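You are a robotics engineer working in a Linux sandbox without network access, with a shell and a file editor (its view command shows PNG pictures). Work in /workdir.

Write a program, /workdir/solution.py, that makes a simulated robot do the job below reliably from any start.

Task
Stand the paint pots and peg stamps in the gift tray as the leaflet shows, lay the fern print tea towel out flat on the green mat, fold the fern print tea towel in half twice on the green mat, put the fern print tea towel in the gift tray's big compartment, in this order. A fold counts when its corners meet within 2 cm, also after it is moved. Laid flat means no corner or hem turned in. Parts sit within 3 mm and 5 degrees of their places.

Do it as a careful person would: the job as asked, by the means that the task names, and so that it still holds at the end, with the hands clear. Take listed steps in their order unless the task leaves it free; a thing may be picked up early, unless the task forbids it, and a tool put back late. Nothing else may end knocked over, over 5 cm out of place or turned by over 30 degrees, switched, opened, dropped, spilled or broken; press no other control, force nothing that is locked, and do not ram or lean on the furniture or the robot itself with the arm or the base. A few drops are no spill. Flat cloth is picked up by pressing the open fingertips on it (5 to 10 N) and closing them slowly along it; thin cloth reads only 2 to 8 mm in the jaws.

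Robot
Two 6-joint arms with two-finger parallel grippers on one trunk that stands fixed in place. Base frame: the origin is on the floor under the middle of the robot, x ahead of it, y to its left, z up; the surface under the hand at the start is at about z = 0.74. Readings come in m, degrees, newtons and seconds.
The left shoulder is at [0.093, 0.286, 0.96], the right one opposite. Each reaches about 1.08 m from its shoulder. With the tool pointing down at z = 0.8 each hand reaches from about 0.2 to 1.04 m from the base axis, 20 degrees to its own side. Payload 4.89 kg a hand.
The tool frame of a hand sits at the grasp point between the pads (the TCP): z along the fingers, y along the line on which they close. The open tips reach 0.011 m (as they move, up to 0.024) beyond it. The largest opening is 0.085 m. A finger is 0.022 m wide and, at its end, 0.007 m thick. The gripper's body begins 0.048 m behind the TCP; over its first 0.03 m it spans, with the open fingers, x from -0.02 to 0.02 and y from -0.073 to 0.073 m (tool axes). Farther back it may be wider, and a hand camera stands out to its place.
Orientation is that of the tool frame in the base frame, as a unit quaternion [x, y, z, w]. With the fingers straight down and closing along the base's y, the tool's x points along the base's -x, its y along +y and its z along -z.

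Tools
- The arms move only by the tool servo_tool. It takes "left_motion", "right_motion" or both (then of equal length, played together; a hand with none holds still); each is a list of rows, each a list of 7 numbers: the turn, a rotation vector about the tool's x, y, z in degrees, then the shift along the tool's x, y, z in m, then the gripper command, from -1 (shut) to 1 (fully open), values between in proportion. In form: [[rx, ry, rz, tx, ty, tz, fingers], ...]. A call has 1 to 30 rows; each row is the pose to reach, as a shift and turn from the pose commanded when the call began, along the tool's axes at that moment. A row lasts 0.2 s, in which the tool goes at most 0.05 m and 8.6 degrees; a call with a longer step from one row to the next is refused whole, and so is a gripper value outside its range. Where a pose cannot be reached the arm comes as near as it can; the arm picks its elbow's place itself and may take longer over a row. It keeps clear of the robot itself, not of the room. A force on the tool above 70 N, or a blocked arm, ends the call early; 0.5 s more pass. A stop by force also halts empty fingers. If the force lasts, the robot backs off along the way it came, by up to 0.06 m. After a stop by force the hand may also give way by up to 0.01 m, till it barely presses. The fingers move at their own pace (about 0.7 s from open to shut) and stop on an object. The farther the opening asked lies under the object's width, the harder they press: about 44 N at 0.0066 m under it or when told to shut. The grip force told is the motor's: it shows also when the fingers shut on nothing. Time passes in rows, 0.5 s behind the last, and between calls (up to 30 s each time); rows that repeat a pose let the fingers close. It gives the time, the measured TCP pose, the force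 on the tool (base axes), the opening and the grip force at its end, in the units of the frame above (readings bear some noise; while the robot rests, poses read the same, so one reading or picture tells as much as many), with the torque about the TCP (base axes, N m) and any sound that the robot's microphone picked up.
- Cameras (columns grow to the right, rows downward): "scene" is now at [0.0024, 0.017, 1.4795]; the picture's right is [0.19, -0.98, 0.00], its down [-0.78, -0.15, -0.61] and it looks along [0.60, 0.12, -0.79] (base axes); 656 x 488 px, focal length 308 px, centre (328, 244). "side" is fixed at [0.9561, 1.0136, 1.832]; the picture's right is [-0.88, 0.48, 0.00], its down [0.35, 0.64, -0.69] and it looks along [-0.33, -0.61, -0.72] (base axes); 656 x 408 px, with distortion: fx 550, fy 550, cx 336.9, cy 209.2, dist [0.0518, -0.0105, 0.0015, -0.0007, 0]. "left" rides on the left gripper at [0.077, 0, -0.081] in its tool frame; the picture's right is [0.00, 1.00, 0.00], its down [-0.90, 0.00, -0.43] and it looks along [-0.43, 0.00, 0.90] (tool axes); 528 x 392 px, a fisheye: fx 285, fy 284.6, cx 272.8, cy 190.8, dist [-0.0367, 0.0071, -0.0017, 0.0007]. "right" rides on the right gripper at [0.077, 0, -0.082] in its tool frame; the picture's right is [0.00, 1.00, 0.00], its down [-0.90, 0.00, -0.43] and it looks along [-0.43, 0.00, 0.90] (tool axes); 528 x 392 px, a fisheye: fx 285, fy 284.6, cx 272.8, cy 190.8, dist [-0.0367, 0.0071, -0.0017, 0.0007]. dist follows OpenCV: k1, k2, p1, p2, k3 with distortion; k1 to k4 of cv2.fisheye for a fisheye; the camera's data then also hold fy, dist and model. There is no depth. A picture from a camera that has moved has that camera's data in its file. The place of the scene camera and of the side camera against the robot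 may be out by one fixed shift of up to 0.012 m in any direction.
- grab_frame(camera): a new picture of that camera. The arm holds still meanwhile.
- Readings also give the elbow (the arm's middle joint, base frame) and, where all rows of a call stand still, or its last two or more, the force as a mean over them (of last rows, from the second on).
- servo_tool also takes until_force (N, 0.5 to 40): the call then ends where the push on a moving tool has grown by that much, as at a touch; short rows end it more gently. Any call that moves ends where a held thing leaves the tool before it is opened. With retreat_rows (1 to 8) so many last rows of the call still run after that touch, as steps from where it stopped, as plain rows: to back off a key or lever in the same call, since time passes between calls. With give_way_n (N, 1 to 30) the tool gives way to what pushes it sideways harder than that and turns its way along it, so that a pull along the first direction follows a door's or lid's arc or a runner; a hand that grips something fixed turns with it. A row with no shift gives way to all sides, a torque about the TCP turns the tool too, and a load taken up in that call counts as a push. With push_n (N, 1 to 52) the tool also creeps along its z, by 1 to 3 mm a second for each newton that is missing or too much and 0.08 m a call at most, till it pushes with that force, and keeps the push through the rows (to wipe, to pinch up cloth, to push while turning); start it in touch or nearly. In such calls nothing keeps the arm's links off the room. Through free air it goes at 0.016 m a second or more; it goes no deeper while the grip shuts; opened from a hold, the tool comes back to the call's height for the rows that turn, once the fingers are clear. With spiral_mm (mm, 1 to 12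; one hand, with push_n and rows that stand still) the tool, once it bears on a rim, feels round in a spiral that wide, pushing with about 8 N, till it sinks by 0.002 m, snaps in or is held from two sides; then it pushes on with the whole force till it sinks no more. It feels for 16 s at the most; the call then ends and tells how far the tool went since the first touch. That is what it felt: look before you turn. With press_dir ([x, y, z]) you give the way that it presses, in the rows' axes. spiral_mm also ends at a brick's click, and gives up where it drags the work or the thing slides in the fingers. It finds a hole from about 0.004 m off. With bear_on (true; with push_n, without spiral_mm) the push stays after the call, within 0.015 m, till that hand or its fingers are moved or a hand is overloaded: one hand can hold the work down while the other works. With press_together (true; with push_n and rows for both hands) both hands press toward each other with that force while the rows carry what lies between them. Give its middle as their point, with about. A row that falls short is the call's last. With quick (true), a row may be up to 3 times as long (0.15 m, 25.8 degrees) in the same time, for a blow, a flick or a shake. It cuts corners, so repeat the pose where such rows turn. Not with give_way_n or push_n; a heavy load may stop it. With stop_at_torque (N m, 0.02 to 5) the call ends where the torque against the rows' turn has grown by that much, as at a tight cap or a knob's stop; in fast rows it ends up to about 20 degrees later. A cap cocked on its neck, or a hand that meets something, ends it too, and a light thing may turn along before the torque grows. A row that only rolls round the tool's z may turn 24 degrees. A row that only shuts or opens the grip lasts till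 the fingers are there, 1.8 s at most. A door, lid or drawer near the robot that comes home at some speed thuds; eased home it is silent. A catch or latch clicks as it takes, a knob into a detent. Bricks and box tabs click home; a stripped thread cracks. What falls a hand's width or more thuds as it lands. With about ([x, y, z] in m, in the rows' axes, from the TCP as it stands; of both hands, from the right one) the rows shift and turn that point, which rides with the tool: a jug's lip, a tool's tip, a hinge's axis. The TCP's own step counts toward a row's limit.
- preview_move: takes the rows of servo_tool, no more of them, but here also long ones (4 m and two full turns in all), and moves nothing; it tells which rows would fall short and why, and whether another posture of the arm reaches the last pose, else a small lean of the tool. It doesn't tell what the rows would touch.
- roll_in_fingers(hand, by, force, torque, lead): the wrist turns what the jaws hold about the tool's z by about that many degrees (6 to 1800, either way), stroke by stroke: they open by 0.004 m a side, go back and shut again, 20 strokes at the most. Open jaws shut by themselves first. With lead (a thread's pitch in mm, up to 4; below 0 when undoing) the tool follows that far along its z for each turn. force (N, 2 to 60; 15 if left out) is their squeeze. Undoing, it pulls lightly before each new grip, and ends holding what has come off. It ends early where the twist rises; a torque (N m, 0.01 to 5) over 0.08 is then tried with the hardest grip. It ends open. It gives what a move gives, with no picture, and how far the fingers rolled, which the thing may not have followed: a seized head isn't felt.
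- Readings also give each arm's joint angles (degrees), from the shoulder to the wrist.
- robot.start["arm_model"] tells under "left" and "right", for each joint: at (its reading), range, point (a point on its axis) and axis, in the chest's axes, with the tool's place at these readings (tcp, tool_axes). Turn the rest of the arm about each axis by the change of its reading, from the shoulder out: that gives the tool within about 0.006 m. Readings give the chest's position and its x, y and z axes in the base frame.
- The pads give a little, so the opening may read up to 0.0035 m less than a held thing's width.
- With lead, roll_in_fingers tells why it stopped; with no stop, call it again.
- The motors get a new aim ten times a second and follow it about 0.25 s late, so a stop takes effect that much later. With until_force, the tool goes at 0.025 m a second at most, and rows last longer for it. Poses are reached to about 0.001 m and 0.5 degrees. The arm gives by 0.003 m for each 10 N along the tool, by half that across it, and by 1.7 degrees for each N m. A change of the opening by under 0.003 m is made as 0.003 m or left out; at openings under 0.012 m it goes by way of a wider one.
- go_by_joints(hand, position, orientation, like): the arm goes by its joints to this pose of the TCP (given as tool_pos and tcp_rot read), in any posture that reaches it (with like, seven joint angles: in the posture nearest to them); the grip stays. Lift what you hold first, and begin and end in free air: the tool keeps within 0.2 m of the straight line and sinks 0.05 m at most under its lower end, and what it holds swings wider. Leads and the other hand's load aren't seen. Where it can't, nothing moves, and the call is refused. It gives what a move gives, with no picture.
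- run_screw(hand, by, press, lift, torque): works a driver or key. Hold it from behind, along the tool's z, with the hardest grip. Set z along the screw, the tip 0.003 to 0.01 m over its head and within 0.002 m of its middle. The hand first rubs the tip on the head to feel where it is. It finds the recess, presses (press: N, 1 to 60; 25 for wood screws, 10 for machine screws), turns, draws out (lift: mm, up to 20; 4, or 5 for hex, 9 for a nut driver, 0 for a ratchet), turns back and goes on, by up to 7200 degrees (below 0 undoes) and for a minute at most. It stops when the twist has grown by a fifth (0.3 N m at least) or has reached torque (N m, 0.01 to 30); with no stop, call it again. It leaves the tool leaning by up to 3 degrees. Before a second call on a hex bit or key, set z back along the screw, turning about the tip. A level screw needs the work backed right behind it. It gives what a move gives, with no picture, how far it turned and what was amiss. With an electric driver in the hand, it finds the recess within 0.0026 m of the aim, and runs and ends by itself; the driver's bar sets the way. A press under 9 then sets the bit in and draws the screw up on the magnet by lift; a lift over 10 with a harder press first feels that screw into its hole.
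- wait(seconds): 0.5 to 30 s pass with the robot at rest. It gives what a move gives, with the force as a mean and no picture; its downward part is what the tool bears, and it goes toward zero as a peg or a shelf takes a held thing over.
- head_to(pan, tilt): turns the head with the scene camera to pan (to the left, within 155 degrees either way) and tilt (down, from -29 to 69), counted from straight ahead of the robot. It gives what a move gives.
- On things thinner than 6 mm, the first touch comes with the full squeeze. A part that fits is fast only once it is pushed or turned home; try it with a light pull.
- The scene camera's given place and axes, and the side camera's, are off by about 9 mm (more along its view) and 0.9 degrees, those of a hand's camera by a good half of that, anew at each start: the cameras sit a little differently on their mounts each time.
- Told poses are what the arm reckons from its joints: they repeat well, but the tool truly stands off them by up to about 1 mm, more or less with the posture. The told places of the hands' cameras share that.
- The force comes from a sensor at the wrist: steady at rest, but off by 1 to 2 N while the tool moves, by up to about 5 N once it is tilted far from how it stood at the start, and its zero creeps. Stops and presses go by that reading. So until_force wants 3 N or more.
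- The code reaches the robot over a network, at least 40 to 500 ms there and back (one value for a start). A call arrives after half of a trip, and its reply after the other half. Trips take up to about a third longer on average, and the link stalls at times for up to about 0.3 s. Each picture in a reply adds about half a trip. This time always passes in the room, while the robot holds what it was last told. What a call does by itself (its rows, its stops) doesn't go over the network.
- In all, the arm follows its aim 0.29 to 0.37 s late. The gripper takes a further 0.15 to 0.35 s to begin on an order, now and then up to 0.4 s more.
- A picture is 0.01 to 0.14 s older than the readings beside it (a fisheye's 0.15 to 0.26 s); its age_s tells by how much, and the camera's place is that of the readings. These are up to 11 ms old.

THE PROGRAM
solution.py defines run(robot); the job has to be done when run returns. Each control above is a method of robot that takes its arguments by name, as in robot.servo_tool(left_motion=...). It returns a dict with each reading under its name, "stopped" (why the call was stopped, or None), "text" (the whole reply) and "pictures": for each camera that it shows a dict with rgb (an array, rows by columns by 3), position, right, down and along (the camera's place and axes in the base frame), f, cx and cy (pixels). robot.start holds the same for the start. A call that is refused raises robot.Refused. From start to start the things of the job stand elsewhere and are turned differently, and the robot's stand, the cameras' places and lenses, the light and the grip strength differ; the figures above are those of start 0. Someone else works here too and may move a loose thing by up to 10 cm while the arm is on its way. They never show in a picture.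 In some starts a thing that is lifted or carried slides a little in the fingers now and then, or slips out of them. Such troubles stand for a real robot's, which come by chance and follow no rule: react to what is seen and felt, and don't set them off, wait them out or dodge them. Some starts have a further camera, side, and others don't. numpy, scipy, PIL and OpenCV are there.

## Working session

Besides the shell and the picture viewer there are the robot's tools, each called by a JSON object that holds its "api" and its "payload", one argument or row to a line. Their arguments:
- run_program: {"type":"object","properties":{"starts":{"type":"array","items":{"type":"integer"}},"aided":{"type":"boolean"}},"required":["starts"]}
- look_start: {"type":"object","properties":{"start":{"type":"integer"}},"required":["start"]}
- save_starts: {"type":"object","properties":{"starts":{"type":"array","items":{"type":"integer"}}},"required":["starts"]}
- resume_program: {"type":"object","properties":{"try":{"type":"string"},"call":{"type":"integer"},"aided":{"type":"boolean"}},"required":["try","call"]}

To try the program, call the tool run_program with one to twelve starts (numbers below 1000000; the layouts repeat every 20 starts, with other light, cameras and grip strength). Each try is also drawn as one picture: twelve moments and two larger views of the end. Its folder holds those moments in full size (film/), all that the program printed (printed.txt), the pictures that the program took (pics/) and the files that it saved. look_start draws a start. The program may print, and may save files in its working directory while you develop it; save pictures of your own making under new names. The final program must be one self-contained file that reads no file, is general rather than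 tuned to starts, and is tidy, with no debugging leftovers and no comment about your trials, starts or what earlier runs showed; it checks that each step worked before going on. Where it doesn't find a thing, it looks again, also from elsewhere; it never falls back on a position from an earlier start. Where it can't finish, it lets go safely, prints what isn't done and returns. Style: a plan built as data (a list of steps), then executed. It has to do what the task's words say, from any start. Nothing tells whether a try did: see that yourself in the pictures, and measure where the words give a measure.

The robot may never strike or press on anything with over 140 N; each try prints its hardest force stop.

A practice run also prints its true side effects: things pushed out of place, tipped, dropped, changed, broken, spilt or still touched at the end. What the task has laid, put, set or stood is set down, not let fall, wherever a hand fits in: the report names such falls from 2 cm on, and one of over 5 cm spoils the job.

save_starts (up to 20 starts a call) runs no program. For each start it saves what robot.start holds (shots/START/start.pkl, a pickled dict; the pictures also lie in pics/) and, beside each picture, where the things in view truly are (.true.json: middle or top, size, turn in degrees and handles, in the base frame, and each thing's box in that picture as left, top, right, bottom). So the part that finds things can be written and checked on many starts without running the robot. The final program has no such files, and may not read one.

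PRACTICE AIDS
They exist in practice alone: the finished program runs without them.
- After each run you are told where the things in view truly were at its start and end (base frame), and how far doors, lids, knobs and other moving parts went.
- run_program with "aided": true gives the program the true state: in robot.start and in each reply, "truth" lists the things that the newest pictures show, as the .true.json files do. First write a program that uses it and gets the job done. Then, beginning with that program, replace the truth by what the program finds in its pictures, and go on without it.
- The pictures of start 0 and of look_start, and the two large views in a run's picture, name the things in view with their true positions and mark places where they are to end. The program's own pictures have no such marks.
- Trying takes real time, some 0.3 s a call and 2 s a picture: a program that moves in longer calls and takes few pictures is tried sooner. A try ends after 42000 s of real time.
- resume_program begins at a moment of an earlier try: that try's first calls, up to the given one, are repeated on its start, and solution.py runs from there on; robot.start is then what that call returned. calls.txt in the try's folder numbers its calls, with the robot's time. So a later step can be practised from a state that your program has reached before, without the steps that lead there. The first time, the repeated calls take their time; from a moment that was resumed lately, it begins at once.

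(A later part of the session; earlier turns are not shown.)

```bash
cd /workdir; wc -l src/*.py; cat src/j_cloth.py
```

```text
    88 src/a_head.py
    72 src/b_camera.py
    85 src/base0.py
   156 src/c_rig.py
   151 src/d_mat.py
   211 src/e_parts.py
    89 src/f_tray.py
    89 src/g_bench.py
   398 src/h_pack.py
   169 src/i_towel.py
   337 src/j_cloth.py
   173 src/k_spread.py
   128 src/l_fold.py
    45 src/m_plan.py
    57 src/z_dev.py
    99 src/z_dev2.py
  2347 total
# ---------------------------------------------------------------- handling cloth

SPAN = 0.04  # the opening from which the fingers gather cloth
PRESS = 9.0  # newtons, with which they bear on it
INSET = 0.011  # from a hem to the middle of the fingertips
BRINK = 0.006  # from a corner to the inner face of the finger that is set on it
DEPTH = 0.062  # from a corner to a pinch that spares it
CAMERA = np.array([0.077, 0.0, -0.081])  # in the tool's frame
EMPTY = 0.0008  # shut fingers that read less hold no cloth
MARGIN = 0.04  # from the mat to the table's front edge
UPRIGHT = np.zeros(2)


class Grip:
    """A pinch: the fingers meet at spot, both moving or only the one that goes along."""

    def __init__(self, spot, along, inward, centred=False, yaw=0.0, span=SPAN, pitch=0.0):
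        self.spot, self.along, self.inward = np.array(spot), unit(along), unit(inward)
        self.centred, self.yaw, self.span, self.pitch = centred, yaw, span, pitch
        self.bulk = 0.0  # the way in which the towel leaves the fingers, counted from their yaw

    @classmethod
    def at_corner(cls, tip, along, inward):
        """A pinch along a hem, which holds the very corner."""
        return cls(tip + (SPAN + BRINK) * along + INSET * inward, along, inward)

    @classmethod
    def across_corner(cls, corner):
        """A pinch well inside a corner, so that its tip isn't creased."""
        return cls(corner.tip + DEPTH * corner.inward, left_of(corner.inward), corner.inward, centred=True)

    @property
    def start(self):
        """Where the middle between the open fingers is."""
        return self.spot - self.along * self.span / 2 * (not self.centred)


class Cloth:
    """Looks at the towel, pinches it, lifts it and lays it down."""

    def __init__(self, bench):
        self.bench, self.rig = bench, bench.rig
        self.held = {}  # the grip of each hand that holds the towel
        self.outward = {}
        self.outline = None

    def look(self, nearer=0.0):
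        """The towel's outline, from three places above the mat; the view reaches that much nearer to the robot."""
        rig, mat, pictures = self.rig, self.bench.mat, []
        hand = "right" if "left" in self.held else "left"
        if not self.held:
            self.bench.park(OTHER[hand])
        rig.rise(hand, CRUISE)
        for ahead, aside in ((0.04, 0.18), (-0.18, 0.1), (0.0, -0.02 if self.held else -0.06)):
            for back in np.arange(0, 0.2, 0.02):
                axes = tool(0, np.degrees(np.arctan2(back - ahead - nearer, 0.4)) - 12)
                place = at(mat.point([ahead - back, SIDE[hand] * aside]), TABLE + 0.4) - axes @ CAMERA
                if rig.room(hand, place, axes) > 6:
                    break
            rig.go(hand, (place, axes, WIDE), rest=1)
            pictures.append(rig.picture(hand))
        self.outline = Outline(pictures, mat, nearer)
        return self.outline

    def look_at_tray(self):
        bench = self.bench
        return towel_at_tray(bench.look("left", bench.tray.point(COMPARTMENT), 0.3), bench.tray, bench.mat)

    def find(self):
        """The towel's outline; if too little of it is on the mat, it is first fetched from in or beside the tray."""
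        with contextlib.suppress(Trouble):
            if self.look().area > 0.1 * LONG * SHORT:
                return self.outline
        tray, (points, depths) = self.bench.tray, self.look_at_tray()
        local = tray.local(points)
        free = (np.abs(local - COMPARTMENT) < COMPARTMENT_HALF - 0.04).all(1) | (np.abs(local) > tray.half + 0.04).any(1)
        if (depths[free] > 0.012).any():
            grip = Grip(points[np.argmax(depths * free)], direction(tray.yaw), direction(tray.yaw + 90), centred=True)
            axes = self.stance("left", grip)
            if axes is None or self.bench.travel("left", self.touching(grip.spot, axes, SPAN) + 0.09 * UP, axes, SPAN):
                raise Trouble("a hand doesn't get to the towel")
            grip.yaw = yaw_of(axes)
            self.gather({"left": grip})
            self.put_down()
        return self.look()

    def stance(self, hand, grip):
        """Tool axes for a pinch, as upright and as near the grip's yaw as the arm allows; None if out of reach."""
        yaw = grip.yaw + wrap(heading(grip.along) + 90 - grip.yaw, 180)
        for pitch in grip.pitch + np.array([0, 8, -8, 16, -16, 24, -24]):
            for axes in (tool(yaw, pitch), tool(wrap(yaw + 180), pitch)):
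                rooms = (self.rig.room(hand, self.touching(spot, axes, 0.0) + lift * UP, axes)
                         for spot, lift in ((grip.start, 0.09), (grip.spot, 0.0)))
                if abs(yaw_of(axes)) < max(135, abs(grip.yaw) + 10) and all(room > 4 for room in rooms):
                    return axes
        return None

    def aloft(self, hand, tips, yaw, lean=UPRIGHT):
        """The pose with the fingertips at a place, leaning as told or as nearly so as the arm allows."""
        choices = []
        for slant in sorted(range(-36, 61, 6), key=abs):
            axes = leaning([slant, 0]) @ leaning(lean) @ tool(yaw, self.held[hand].pitch)
            place = tips - tip_reach(0.0) * axes[:, 2]
            choices.append((self.rig.room(hand, place, axes), place, axes))
            if choices[-1][0] > 12:
                break
        return max(choices, key=lambda choice: choice[0])[1:]

    def tips(self, hand):
        place, axes = self.rig.aim[hand]
        return place + tip_reach(0.0) * axes[:, 2]

    def touching(self, spot, axes, opening):
        """Where the TCP is with the fingertips on the table at a spot."""
        return at(spot, TABLE + 0.011 * abs(axes[2, 0])) - tip_reach(opening) * axes[:, 2]

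    def approach(self, hand, grip, axes):
        """Brings the open fingers over a grip, and corrects the grip by a close look."""
        rig = self.rig
        if axes is None or rig.go(hand, (self.touching(grip.start, axes, SPAN) + 0.09 * UP, axes, grip.span), rest=1):
            raise Trouble("a hand doesn't get to the towel")
        shift = self.outline.shift(rig.picture(hand), grip.start, self.bench.mat)
        if shift is None:
            raise Trouble("the towel isn't where it was")
        grip.spot, grip.yaw = grip.spot + shift, yaw_of(axes)
        grip.bulk = heading(grip.inward + grip.along * (not grip.centred)) - grip.yaw

    def pinch(self, grips):
        for hand in sorted(grips):
            self.approach(hand, grips[hand], self.stance(hand, grips[hand]))
        self.gather(grips)

    def press(self, grips, force):
        """Sets the open fingertips of one hand or both on the cloth under them."""
        rig = self.rig
        places = {h: self.touching(grip.start, rig.aim[h][1], grip.span) for h, grip in grips.items()}
        if rig.move(**{h: (place + 0.02 * UP,) for h, place in places.items()}):
            raise Trouble("a hand doesn't get to the towel")
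        rig.move(step=0.005, options={"until_force": 5}, **{h: (place + 0.003 * UP,) for h, place in places.items()})
        rig.move(rest=1, options={"push_n": force}, **{h: (None,) for h in grips})

    def gather(self, grips):
        """Presses the fingertips on the cloth and closes them along it."""
        rig = self.rig
        self.press(grips, PRESS)
        tracks = {}
        for hand, grip in grips.items():
            poses = []
            for share in (0.25, 0.5, 0.75, 1.0):
                poses += [(None, None, grip.span * (1 - share))]
                poses += [(rig.aim[hand][0] + at(share * (grip.spot - grip.start), 0.0),)] * (not grip.centred)
            tracks[hand] = rig.track(hand, poses + [(None,)])
            self.outward[hand] = -np.sign(grip.along @ rig.aim[hand][1][:2, 1])
        rig.play(tracks, push_n=PRESS)
        if any(rig.width(hand) < EMPTY for hand in grips):
            self.release(*grips)
            raise Trouble("the fingers didn't get hold of the towel")
        self.held.update(grips)

    def iron(self, grips):
        """Presses the fingertips on the cloth and opens them, so that the outer one strokes a corner flat."""
        rig, tracks = self.rig, {}
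        for hand in sorted(grips):
            self.approach(hand, grips[hand], self.stance(hand, grips[hand]))
        self.press(grips, PRESS)
        for hand, grip in grips.items():
            tracks[hand] = [(rig.aim[hand][0] + at((grip.span - opening) / 2 * grip.inward, tip_reach(opening) - tip_reach(grip.span)),
                             rig.aim[hand][1], opening) for opening in np.linspace(grip.span, 0.076, 15)[1:]]
        rig.play(tracks, push_n=PRESS)
        self.release(*grips, opening=0.076)

    def slide(self, hand, grip, goal):
        """Presses the open fingertips on all layers, and slides them along the mat till the grip's spot is at a goal."""
        rig = self.rig
        self.approach(hand, grip, self.stance(hand, grip))
        self.press({hand: grip}, 5.0)
        rig.go(hand, (rig.aim[hand][0] + at(goal - grip.spot, 0.0),), step=0.008, rest=1, push_n=5.0)
        self.release(hand, opening=grip.span)

    def clasp(self, spots, way, overhang=0.024):
        """Takes the end that stands out over the table's edge by its faces: the lower fingers rise under it at two spots."""
        rig, tracks = self.rig, {}
        for hand, spot in spots.items():
            grip = Grip(spot, way, way, True, heading(way) - 90 * SIDE[hand])
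            axes = leaning(38 * way) @ tool(grip.yaw)
            under = -axes[:, 1] * np.sign(axes[2, 1])

            def jaw(out, height, opening):
                """The pose with the lower pad's tip that far outside the edge, and that high."""
                return at(spot - out * way, TABLE + height) - under * opening / 2 - tip_reach(opening) * axes[:, 2], axes, opening

            if rig.go(hand, jaw(overhang + 0.006, 0.1, 0.07)):
                raise Trouble("a hand doesn't get to the towel")
            poses = [jaw(overhang + 0.011, -0.028, 0.07), jaw(0.008, -0.028, 0.07), jaw(0.006, -0.012, 0.07), jaw(0.004, 0.003, 0.07)]
            for wider, opening in ((0.07, 0.05), (0.05, 0.03), (0.03, 0.012), (0.012, 0.0)):
                poses += [jaw(0.004, 0.003, wider)[:2] + (opening,), jaw(0.004, 0.003, max(opening, 0.003))[:2] + (opening,)]
            tracks[hand] = rig.track(hand, poses, step=0.02) + poses[-1:] * 2
            self.held[hand] = grip
        self.check(rig.play(tracks))

    def check(self, stopped):
        """Makes sure that a move went through with the cloth still in the fingers."""
        if any(self.rig.width(hand) < EMPTY for hand in self.held):
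            raise Trouble("the towel isn't in the fingers")
        if stopped:
            raise Trouble("a hand didn't get there with the towel")

    def release(self, *hands, opening=SPAN):
        """Opens the fingers and lifts them off."""
        rig = self.rig
        rig.move(rest=1, **{h: (None, None, opening) for h in hands})
        clear = {h: (rig.aim[h][0] - 0.07 * rig.aim[h][1][:, 2],) for h in hands}
        if rig.move(step=0.025, **clear):
            rig.move(step=0.025, **clear)
        self.held = {h: grip for h, grip in self.held.items() if h not in hands}

    def smooth_out(self):
        """Lets go by undoing the pinch: the loose end is swept under the outer finger, which draws the ridge flat."""
        rig, tracks = self.rig, {}
        for hand in (h for h, grip in self.held.items() if not grip.centred):
            axes, spot = rig.aim[hand][1], self.tips(hand)[:2]
            way = self.outward[hand] * unit(axes[:2, 1])

            def pose(out, lift, opening=0.0):
                return (self.touching(spot + out * way, axes, opening) + lift * UP,)

            poses = [pose(0, 0.02), pose(-0.006, 0.011), pose(-0.012, 0.005), pose(-0.014, 0.001), pose(-0.014, 0.001), pose(0, 0.001)]
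            for opening in np.linspace(0, SPAN, 5)[1:]:
                poses += [pose(opening / 2, 0.001, opening), (None, None, opening)]
            tracks[hand] = rig.track(hand, poses)
        if tracks:
            rig.play(tracks)
        self.release(*self.held)

    def trail(self, hand):
        """Lets the towel hang from one hand, and draws it out along the mat toward that hand's side."""
        rig, mat, side, grip = self.rig, self.bench.mat, SIDE[hand], self.held[hand]
        self.bench.park(OTHER[hand])
        yaw = wrap(-90 * side - grip.bulk)
        yaw = yaw if abs(yaw) < 120 else wrap(yaw + 180)
        ahead = min(0.0, 0.72 - mat.centre[0])
        top, *way_down = (self.aloft(hand, at(mat.point([ahead, aside * side]), TABLE + height), yaw)
                          for aside, height in ((-0.15, 0.535), (-0.12, 0.49), (0.05, 0.32), (0.25, 0.12), (0.3, 0.09)))
        halfway = self.aloft(hand, at((self.tips(hand) + top[0]) / 2, TABLE + 0.33), (yaw + grip.yaw) / 2)
        grip.yaw = yaw
        self.check(rig.go(hand, halfway, top, step=0.035, rest=4))
        self.check(rig.go(hand, *way_down, step=0.03))

    def middle(self):
        return np.mean([self.tips(h) for h in self.held], axis=0)

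    def bar(self):
        """From the right hand's fingertips to the left one's."""
        return (self.tips("left") - self.tips("right"))[:2]

    def spread(self):
        return float(np.linalg.norm(self.bar()))

    def swing(self, middle, height, angle=0.0, scale=1.0, lean=UPRIGHT, step=0.03, rest=0):
        """Moves the hands that hold the cloth like the ends of a bar, which turns by an angle and grows by a scale."""
        hands, centre, goal = sorted(self.held), self.middle(), at(middle, TABLE + height)

        def tips(hand, share):
            arm = (self.tips(hand) - centre) * [1 + share * (scale - 1), 1 + share * (scale - 1), 1 - share]
            return centre + share * (goal - centre) + turn("z", share * angle) @ arm

        first = {h: self.rig.aim[h][1] for h in hands}
        for grip in self.held.values():
            limit = max(150, abs(grip.yaw))
            grip.yaw = np.clip(grip.yaw + angle, -limit, limit)
        last = {h: self.aloft(h, tips(h, 1.0), self.held[h].yaw, lean)[1] for h in hands}
        turning = max(10 * Rotation.from_matrix(first[h].T @ between(first[h], last[h], 0.1)).magnitude() for h in hands)
        longest = max(distance(tips(h, 0.0), tips(h, 0.1)) for h in hands) * 10
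        rows = int(max(longest / step, turning / 0.12)) + 1
        tracks = {h: [] for h in hands}
        for hand in hands:
            for share in np.r_[np.linspace(0, 1, rows + 1)[1:], [1.0] * rest]:
                axes = between(first[hand], last[hand], share)
                tracks[hand].append((tips(hand, share) - tip_reach(0.0) * axes[:, 2], axes, 0.0))
        self.check(self.rig.play(tracks))

    def stretch(self, longest):
        """Draws the hands apart till the cloth between them is taut, or they are that far apart."""
        rig = self.rig
        way, slack = unit(self.tips("left") - self.tips("right")), longest - self.spread()
        if slack > 0.004 and rig.move(step=0.0025, options={"until_force": 3.5},
                                      **{h: (rig.aim[h][0] + SIDE[h] * way * slack / 2,) for h in HANDS}):
            rig.move(**{h: (rig.aim[h][0] - SIDE[h] * way * 0.002,) for h in HANDS})
        self.check(None)

    def hoist(self):
        """Hangs the towel between both hands, taut, over the middle of the mat; gives how far apart they are."""
        mat = self.bench.mat
        near = mat.point([min(0.0, 0.72 - mat.centre[0]), 0.0])
        self.swing((self.middle()[:2] + near) / 2, 0.17, scale=0.96)
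        self.swing(near, LONG + 0.01, wrap(mat.yaw + 90 - heading(self.bar())), rest=2)
        self.stretch(np.hypot(LONG, SHORT) - 0.02)
        return self.spread()

    def lay_out(self, away, depth, end, floor=0.0):
        """Lays down what hangs that deep so that it trails: away from the robot (1) over the table's edge, or toward it (-1)."""
        mat = self.bench.mat
        if away > 0:
            drag = end[0] + mat.half[0] + MARGIN + 0.025 - depth
            course = (drag, -0.03), (drag + 0.075, 0.065), (0.03, 0.06)
        else:
            drag = min(mat.half[0] - 0.025 - end[0] - depth, 0.09)
            course = (drag, -0.025), (0.01 + drag / 2, 0.015), (0.015, 0.06)
        for k, (to_drag, laid) in enumerate(course):
            spot = mat.point([end[0] - away * (depth - laid + to_drag), end[1]])
            self.swing(spot, floor + depth - laid, step=0.02 if k else 0.03, rest=0 if k else 3)
        self.swing(mat.point(end), floor + 0.022, step=0.02, rest=1)

    def free_empty_hands(self):
        for hand in [h for h in self.held if self.rig.width(h) < EMPTY]:
            self.release(hand)

    def put_down(self):
        """Lowers what the hands still hold onto the mat and lets go."""
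        rig, mat = self.rig, self.bench.mat
        self.free_empty_hands()
        if len(self.held) == 1:
            hand = next(iter(self.held))
            self.bench.park(OTHER[hand])
            tips = self.tips(hand)
            spot = mat.point(np.clip(mat.local(tips), [-0.03, -0.1], [0.03, 0.1]))
            high = max(tips[2], TABLE + 0.4 * (distance(spot, tips[:2]) > 0.15))
            way = at(tips, high), at(spot, high), at(spot, TABLE + 0.04)
            rig.go(hand, *(self.aloft(hand, place, self.held[hand].yaw) for place in way), step=0.03)
        elif self.held:
            shift = at(mat.centre - self.middle()[:2], 0.0)
            rig.move(step=0.03, **{h: (rig.aim[h][0] + shift,) for h in HANDS})
            rig.move(step=0.03, **{h: (rig.aim[h][0] + (TABLE + 0.04 - self.tips(h)[2]) * UP,) for h in HANDS})
        if self.held:
            self.release(*self.held)
```

```bash
cd /workdir; cat src/k_spread.py
```

```text
# ---------------------------------------------------------------- spreading the towel

SPREAD_STEPS = 20
OPEN = 0.86 * LONG * SHORT  # the area from which the towel's four sides show

Move = collections.namedtuple("Move", "cost grips then")  # pinches by hand, and what is done with them


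class Spreader:
    """Goes hand over hand from corner to corner till the towel lies open, then lays it by a long hem till it is flat."""

    def __init__(self, cloth):
        self.cloth, self.bench = cloth, cloth.bench
        self.chance = np.random.default_rng(0)
        self.sequels = None  # lists the moves for the free hand while the other one holds on
        self.shunned = []
        self.lays = self.lays_in_a_row = 0

    def is_flat(self, outline):
        """Whether the towel lies on the mat at its full size, with no hem or corner turned in."""
        mat, slack = self.bench.mat, 0.001 * np.clip(self.lays - 2, 0, 5)
        return bool(outline.area > (0.975 - 2 * slack) * LONG * SHORT and outline.gaps().max() < 0.011 + slack
                    and (outline.sides() > np.array([SHORT, SHORT, LONG, LONG]) - 0.007 - slack).all()
                    and (np.abs(mat.local(outline.frame())) < mat.half).all())

    def doubt(self, corner):
        """The cost of relying on a corner; chance keeps a choice that leads nowhere from being made again and again."""
        shunned = sum(distance(corner.tip, spot) < 0.09 for spot in self.shunned)
        return min(corner.flaw, 4) + 3 * shunned + self.chance.uniform(0, 0.4)

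    def any_corners(self, outline, hands):
        """Moves that begin anew, with the towel hanging from one corner."""
        for corner in outline.corners:
            for hand in hands:
                across = SIDE[hand] * self.bench.mat.local(corner.tip)[1] < 0
                cost = 20 + self.doubt(corner) - 8 * distance(corner.tip, outline.centre) + across
                yield Move(cost, {hand: Grip.across_corner(corner)}, self.hang)

    def far_ends(self, outline, holder):
        """Moves that take the corner which hung lowest."""
        for corner in outline.corners:
            length = distance(at(corner.tip, TABLE), self.cloth.tips(holder))
            yield Move(10 + self.doubt(corner) / 2 - 30 * length, {OTHER[holder]: Grip.across_corner(corner)}, self.lay_by_diagonal)

    def hem_ends(self, outline, holder):
        """Moves that take a neighbour of the corner held, best the one along the long hem."""
        for corner in outline.corners:
            length = distance(at(corner.tip, TABLE), self.cloth.tips(holder))
            cost = self.doubt(corner) + min(abs(length - 0.375) / 0.04, 1.5 + abs(length - 0.245) / 0.04)
            if cost < 5.5:
                yield Move(cost, {OTHER[holder]: Grip.across_corner(corner)}, self.lay_by_hem)

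    def long_hems(self, outline):
        """Moves that lay the open towel once more, best by the long hem whose corners are bare."""
        frame = outline.frame()
        for first, last in zip(frame, np.roll(frame, -1, 0)):
            along, grips = unit(last - first), {}
            if abs(along[1]) < 0.8 or distance(first, last) < LONG - 0.07:
                continue
            cost = float(along[1] < 0) + self.chance.uniform(0, 0.5)
            for end, way in ((first, along), (last, -along)):
                corner = outline.corner_near(end)
                flaw = min(corner.flaw, 4) + distance(corner.tip, end) / 0.015
                grip = Grip.at_corner(corner.tip, way, left_of(along)) if flaw < 3.5 else Grip.across_corner(corner)
                grips["left" if way[1] < 0 else "right"], cost = grip, cost + flaw
            yield Move(cost, grips, functools.partial(self.lay_flat, away=np.sign(along[1])))

    def is_feasible(self, move):
        """Whether the pinches lie on the mat, within reach and clear of the other hand; turns them to suit the move."""
        cloth, mat = self.cloth, self.bench.mat
        if len({*move.grips, *cloth.held}) == 2:
            left, right = (move.grips[h].spot if h in move.grips else cloth.tips(h)[:2] for h in HANDS)
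            if distance(left, right) < 0.17 or left[1] - right[1] < 0.05:
                return False
            for hand, grip in move.grips.items():
                grip.yaw = wrap(heading(left - right) - 90 - 25 * SIDE[hand])
        return all((np.abs(mat.local(grip.start)) < mat.half + 0.005).all() and cloth.stance(hand, grip) is not None
                   for hand, grip in move.grips.items())

    def hand_over(self, keeper):
        if OTHER[keeper] in self.cloth.held:
            self.shunned = [self.cloth.tips(OTHER[keeper])[:2]]
            self.cloth.release(OTHER[keeper])

    def hang(self, keeper):
        self.hand_over(keeper)
        self.cloth.trail(keeper)
        self.sequels, self.shunned, self.lays_in_a_row = self.far_ends, [], 0

    def lay_by_diagonal(self, keeper):
        if self.cloth.hoist() < 0.3:
            return self.hang(keeper)
        self.lay_triangle(keeper)

    def lay_triangle(self, keeper):
        """Leaves the towel folded along a diagonal, with its other two corners standing out."""
        self.cloth.lay_out(1, 0.255, [0.09, 0.0])
        self.hand_over(keeper)
        self.sequels = self.hem_ends

    def lay_by_hem(self, keeper):
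        """Draws the towel out toward the robot, which bares its far corners; the hands' spread tells which side they hold."""
        cloth = self.cloth
        spread = cloth.hoist()
        if spread > 0.378:
            self.lay_triangle(keeper)
        elif spread > 0.265:
            cloth.lay_out(-1, 0.255, [-0.125, 0.0])
            cloth.release(*HANDS)
        else:
            cloth.lay_out(-1, 0.28, [-0.21, -0.08 * SIDE[keeper]], floor=0.12)
            self.hand_over(keeper)
            cloth.swing(self.bench.mat.point([-0.19, 0.2 * SIDE[keeper]]), 0.1)
            self.sequels = self.hem_ends

    def lay_flat(self, keeper, away):
        cloth = self.cloth
        if not 0.29 < cloth.hoist() < LONG - 0.015:
            return self.hang(keeper)
        cloth.lay_out(away, SHORT - 2 * INSET, [away * (SHORT / 2 - INSET) - 0.018, 0.0])
        cloth.smooth_out()
        self.lays, self.lays_in_a_row = self.lays + 1, self.lays_in_a_row + 1

    def advance(self):
        """Looks, and makes the next move; tells whether the towel lies flat."""
        cloth = self.cloth
        holder = next(iter(cloth.held), None)
        if holder and self.sequels is None:
            self.hang(holder)
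        outline = cloth.look() if holder else cloth.find()
        if holder and outline.area > OPEN:
            cloth.release(holder)
            return False
        if holder:
            moves = [*self.sequels(outline, holder), *self.any_corners(outline, [OTHER[holder]])]
        elif self.is_flat(outline):
            return True
        else:
            moves = [*self.any_corners(outline, HANDS)]
            moves += self.long_hems(outline) if outline.area > 0.8 * OPEN and self.lays_in_a_row < 5 else []
        move = next(filter(self.is_feasible, sorted(moves, key=lambda move: move.cost)), None)
        if move is None:
            self.sequels = None
            raise Trouble("no corner of the towel is within reach")
        keeper = list(move.grips)[-1]
        if len(move.grips) + len(cloth.held) == 1:
            self.bench.park(OTHER[keeper])
        self.shunned += [grip.start for grip in move.grips.values()]
        cloth.pinch(move.grips)
        self.sequels, self.shunned = None, []
        move.then(keeper)
        return False

    def spread(self):
        """Lays the towel out flat on the mat."""
        cloth, troubles = self.cloth, 0
        self.sequels, self.shunned, self.lays_in_a_row = None, [], 0
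        for _ in range(SPREAD_STEPS):
            try:
                if self.advance():
                    return
                troubles = 0
            except Trouble as trouble:
                print(f"{trouble}; looking again")
                troubles += 1
                cloth.free_empty_hands()
                if troubles % 3 == 0 or len(cloth.held) == 2:
                    cloth.put_down()
                elif troubles % 3 == 2:
                    self.sequels = None
        raise Trouble("the towel doesn't lie flat")
```

```bash
cd /workdir; cat src/l_fold.py src/m_plan.py; cat exp/full.py
```

```text
# ---------------------------------------------------------------- folding the towel and putting it in the tray

OVERHANG = 0.024  # how far the strip's end is laid out over the table's edge
DEEP = 0.036  # the same for the second crease, where the fingers have to reach the inner layers too
NEARER = 0.07  # how much nearer than usual a look has to reach to see that end


def fits(outline, width, length):
    """Whether an outline is a rectangle whose sides lie within the (least, most) of a width and a length."""
    least, most = np.array([width, width, length, length]).T
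    return bool((least < outline.sides()).all() and (outline.sides() < most).all() and outline.gaps().max() < 0.02)


def is_strip(outline):
    return fits(outline, (0.13, 0.158), (0.415, 0.452))


def is_quarter(outline):
    return fits(outline, (0.138, 0.167), (0.204, 0.231))


def is_stowed(points):
    """Whether the towel's points, in the tray's axes, fill a quarter's rectangle inside the big compartment."""
    if len(points) < 100 or (np.abs(points - COMPARTMENT) > COMPARTMENT_HALF + 0.01).any(1).mean() > 0.005:
        return False
    width, length = sorted(cv2.minAreaRect(points.astype(np.float32))[1])
    return 0.135 < width < 0.178 and 0.195 < length < 0.242 and cv2.contourArea(cv2.convexHull(points.astype(np.float32))) > 0.88 * width * length


class Folder:
    """Folds by pinching up both ends of the middle line and drawing the hanging halves onto the mat together."""

    def __init__(self, cloth):
        self.cloth, self.rig, self.bench = cloth, cloth.rig, cloth.bench

    def side(self, angle):
        """The middle and the outward normal of the towel's side that faces most nearly that way on the mat."""
        frame, way = self.cloth.outline.frame(), direction(self.bench.mat.yaw + angle)
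        sides = [((first + last) / 2, left_of(unit(first - last))) for first, last in zip(frame, np.roll(frame, -1, 0))]
        return max(sides, key=lambda side: side[1] @ way)

    def aside(self):
        """How far to the left on the mat the strip lies, where both arms reach its ends."""
        centre = self.bench.mat.centre
        return min(np.interp(centre[0], [0.68, 0.78], [0.0, 0.08]) - centre[1], 0.14)

    def to_edge(self, overhang=OVERHANG):
        """Slides the towel toward the robot till its near side stands out over the table's edge; gives the middle there."""
        mat, (near, outward) = self.bench.mat, self.side(180)
        spot = mat.point([-mat.half[0] - MARGIN, self.aside()])
        grip = Grip(near - (overhang + 0.016) * outward, left_of(outward), -outward, centred=True, span=0.075)
        self.cloth.slide("left", grip, spot + 0.016 * direction(mat.yaw))
        return spot

    def first(self):
        """Brings the long hems together, and lays the strip lengthwise with its near end out over the table's edge."""
        cloth, mat, span = self.cloth, self.bench.mat, 0.07
        (left, outward), (right, _) = self.side(90), self.side(-90)
        cloth.pinch({hand: Grip(end - 0.016 * SIDE[hand] * outward, left_of(outward), -SIDE[hand] * outward, True, heading(outward), span)
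                     for hand, end in zip(HANDS, (left, right))})
        spread, depth, edge = cloth.spread(), (SHORT - span) / 2, -mat.half[0] - MARGIN
        cloth.swing(cloth.middle(), 0.03)
        cloth.stretch(spread + 0.025)
        cloth.swing(cloth.middle(), depth + 0.04, rest=2)
        cloth.swing(mat.point([edge - 0.04, 0.0]), depth + 0.04, wrap(mat.yaw + 90 - heading(cloth.bar())))
        cloth.swing(mat.point([edge - 0.04, 0.0]), 0.025, rest=2)
        cloth.swing(mat.point([edge + depth + 0.055, 0.0]), 0.018, step=0.015)
        ahead, aside = edge + LONG / 2, self.aside() - 0.04
        cloth.swing(mat.point([edge + depth + 0.08, 0.0]), depth + 0.045, step=0.015)
        cloth.swing(mat.point([ahead, aside + depth + 0.05]), depth + 0.045, -90, rest=2)
        for to_go, height in ((depth + 0.03, depth - 0.01), (0.04, 0.035)):
            cloth.swing(mat.point([ahead, aside + to_go]), height, step=0.012)
        cloth.swing(mat.point([ahead, aside + 0.005]), 0.018, step=0.012)
        cloth.swing(mat.point([ahead - OVERHANG, aside]), 0.013, lean=25 * direction(mat.yaw + 90), step=0.008)
        cloth.release(*HANDS, opening=0.026)
        if not is_strip(cloth.look(NEARER)):
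            raise Trouble("the corners of the fold don't meet")

    def far_end_shift(self, far, way, drawn):
        """How far the strip's far end lies off the place it was drawn to, as both hands see it."""
        shifts = [self.cloth.outline.shift(self.rig.picture(hand), far + SIDE[hand] * SHORT / 5 * left_of(way), self.bench.mat, drawn, 0.04)
                  for hand in HANDS]
        return np.mean([shift for shift in shifts if shift is not None] or [np.zeros(2)], axis=0)

    def second(self):
        """Takes the strip's near end, draws the strip in and lays that end on the far one."""
        cloth, mat = self.cloth, self.bench.mat
        if mat.local(self.side(180)[0])[0] > -mat.half[0] - MARGIN - OVERHANG / 2:
            self.to_edge()
            cloth.look(NEARER)
        (far, _), (left, outward), (right, inward) = self.side(0), self.side(90), self.side(-90)
        way, edge = left_of(unit(inward - outward)), (mat.point([-mat.half[0] - MARGIN, 0.0]), direction(mat.yaw + 90))
        spots = {"left": crossing((left - 0.016 * outward, way), edge), "right": crossing((right - 0.014 * inward, way), edge)}
        cloth.clasp(spots, direction(mat.yaw))
        skew, reach = wrap(heading(way) + 90 - heading(cloth.bar())), (far - cloth.middle()[:2]) @ way
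        drawn = (np.clip(0.8 - mat.centre[0], 0.05, 0.11) - mat.local(far)[0]) * way
        start, half = cloth.middle()[:2] + drawn, reach - LONG / 2 - 0.01
        cloth.swing(start, 0.012, lean=25 * way, step=0.015)
        for along, height, lean in ((0.5, 0.48, 15), (1.0, 0.82, 0)):
            cloth.swing(start + along * half * way, 0.018 + height * half, skew / 2, lean=lean * way, step=0.02, rest=1)
        shift = self.far_end_shift(far, way, drawn)
        askew = np.degrees(shift @ left_of(way) / LONG)
        for along, height, lean in ((1.5, 0.42, -15), (1.82, 0.12, -25), (2.0, 0.0, -30)):
            spot = start + along * half * way + min(along - 0.8, 1) * shift
            cloth.swing(spot, 0.018 + height * half, (skew + askew) / 3, lean=lean * way, step=0.02)
        cloth.release(*HANDS, opening=0.03)
        if not is_quarter(cloth.look()):
            raise Trouble("the corners of the fold don't meet")

    def stow(self):
        """Slides the second crease over the table's edge, takes it and draws the towel over the rim into the big compartment."""
        cloth, mat, tray = self.cloth, self.bench.mat, self.bench.tray
        length = cloth.outline.sides()[2:].mean()
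        cloth.clasp({"left": self.to_edge(DEEP)}, direction(mat.yaw), DEEP)
        depth, way = length - DEEP + 0.002, direction(90 + wrap(tray.yaw - 90, 180))
        rim, lean = tray.point(COMPARTMENT) - tray.half[0] * way, -25 * way
        cloth.swing(cloth.middle()[:2] + 0.15 * depth * direction(mat.yaw), 0.5 * depth, step=0.02)
        cloth.swing(cloth.middle()[:2] + 0.4 * depth * direction(mat.yaw), depth + 0.07, step=0.02)
        cloth.swing(rim - 0.035 * way, depth + 0.07, heading(way) - mat.yaw, lean=lean)
        cloth.swing(rim - 0.035 * way, depth + 0.008, lean=lean, rest=3)
        for along, height in ((0.23, 0.85), (0.45, 0.72), (0.65, 0.45), (0.76, 0.2)):
            cloth.swing(rim + along * depth * way, TRAY_RIM - TABLE + height * depth, lean=lean, step=0.015)
        cloth.swing(tray.point(COMPARTMENT) + (depth - length / 2 - 0.002) * way, 0.02, lean=lean, step=0.012)
        cloth.release("left", opening=0.024)
        if not is_stowed(tray.local(cloth.look_at_tray()[0])):
            raise Trouble("the towel doesn't lie neatly in the big compartment")


# ---------------------------------------------------------------- the plan

SETBACKS = 10  # how many failed steps are made good before the robot gives up

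Step = collections.namedtuple("Step", "what action needs", defaults=[None])  # needs tests the towel's outline


def make_plan(bench, cloth):
    packer, spreader, folder = Packer(bench), Spreader(cloth), Folder(cloth)
    return [
        Step("find the mat and the tray", bench.get_bearings),
        *(Step(f"stand the {name} in its hole", functools.partial(packer.pack, name)) for name in HOLES),
        Step("check that every part sits in its hole", packer.review),
        Step("lay the towel out flat on the mat", spreader.spread),
        Step("fold the towel in half", folder.first, spreader.is_flat),
        Step("fold the towel in half again", folder.second, is_strip),
        Step("find the tray again", packer.review, is_quarter),
        Step("put the towel in the big compartment", folder.stow, is_quarter),
        Step("take the hands away", bench.stand_back)]


def recover(plan, index, bench, cloth):
    """Lets go after a failed step, and gives the latest step up to it for which the towel is fit."""
    outline = None
    with contextlib.suppress(Trouble):
        cloth.put_down()
        bench.let_go()
        outline = cloth.look(NEARER) if plan[index].needs else None
    while plan[index].needs and not (outline and plan[index].needs(outline)):
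        index -= 1
    return index


def run(robot):
    bench = Bench(robot)
    cloth = Cloth(bench)
    plan, index, setbacks = make_plan(bench, cloth), 0, 0
    while index < len(plan) and setbacks <= SETBACKS:
        try:
            plan[index].action()
            index += 1
        except Trouble as trouble:
            print(f"Couldn't {plan[index].what}: {trouble}.")
            index, setbacks = recover(plan, index, bench, cloth), setbacks + 1
    print("Not done: " + "; ".join(step.what for step in plan[index:]) + "." if plan[index:] else "The job is done.")
trace(Packer, 'search', 'hover', 'pass_on', 'turn_over', 'insert', 'sight_hole', 'is_seated', 'feel_in', 'has_slid', 'find_tray', 'review')
trace(Spreader, 'hang', 'lay_by_diagonal', 'lay_by_hem', 'lay_flat')
_flat = Spreader.is_flat
def _spy_flat(self, o):
    r = _flat(self, o)
    if o.area > 0.85 * LONG * SHORT: log('   flat?', r, o.sides() * 1000, o.gaps() * 1000)
    return r
Spreader.is_flat = _spy_flat
_torque = Rig.torque
def _spy_torque(self, hand, lever):
    r = _torque(self, hand, lever); log('   torque', r * 1000, self.reading[hand + '_wrist_force'], self.pose(hand)[0] * 1000); return r
Rig.torque = _spy_torque
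_found = Packer.find_packed
def _spy_found(self):
    r = _found(self); t = TRUTH.get('gift tray'); tray = self.bench.tray
    log('FOUND', len(r), [round(distance(s, tray.hole(n)) * 1000, 1) for n, s in r.items()], ((tray.centre - t['centre'][:2]) * 1000, round(wrap(tray.yaw - t['yaw']), 1)) if t else '')
    if t: log('PARTS', [(round(distance(true_of(n)['centre'][:2], Tray(t['centre'][:2], t['yaw']).hole(n)) * 1000), true_of(n)['tilt'], round(true_of(n)['foot_top_z'][0] * 1000 - 746)) for n in HOLES])
    return r
Packer.find_packed = _spy_found
def _spy_fold(name, is_neat):
    step = getattr(Folder, name)
    def spy(self):
        o = self.cloth.outline
        try: step(self)
        finally:
            if self.cloth.outline is not o: o = self.cloth.outline; log('FOLD', fold_truth(), o.sides() * 1000, o.gaps() * 1000, corner_text(), is_neat(o))
    setattr(Folder, name, spy)
_spy_fold('first', is_strip); _spy_fold('second', is_quarter)
_clasp = Cloth.clasp
def _spy_clasp(self, spots, way):
    try: _clasp(self, spots, way)
    finally: log('CLASP', [round(self.rig.width(h) * 1000) for h in spots])
Cloth.clasp = _spy_clasp
_stowed = is_stowed
def is_stowed(points):
    r = _stowed(points)
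    log('STOWED', r, fold_truth(), len(points) and ((points - COMPARTMENT).min(0) * 1000, (points - COMPARTMENT).max(0) * 1000), 'top', TRUTH.get('fern print tea towel', {}).get('top_z')); return r
_make_plan = make_plan
def make_plan(bench, cloth):
    def logged(step):
        def action():
            log('STEP', step.what)
            try: step.action()
            except Trouble as e: log('FAILED', e); raise
        return step._replace(action=action)
    return [logged(s) for s in _make_plan(bench, cloth)]
_run = run
run = guarded(lambda robot: _run(Spy(robot)))
```

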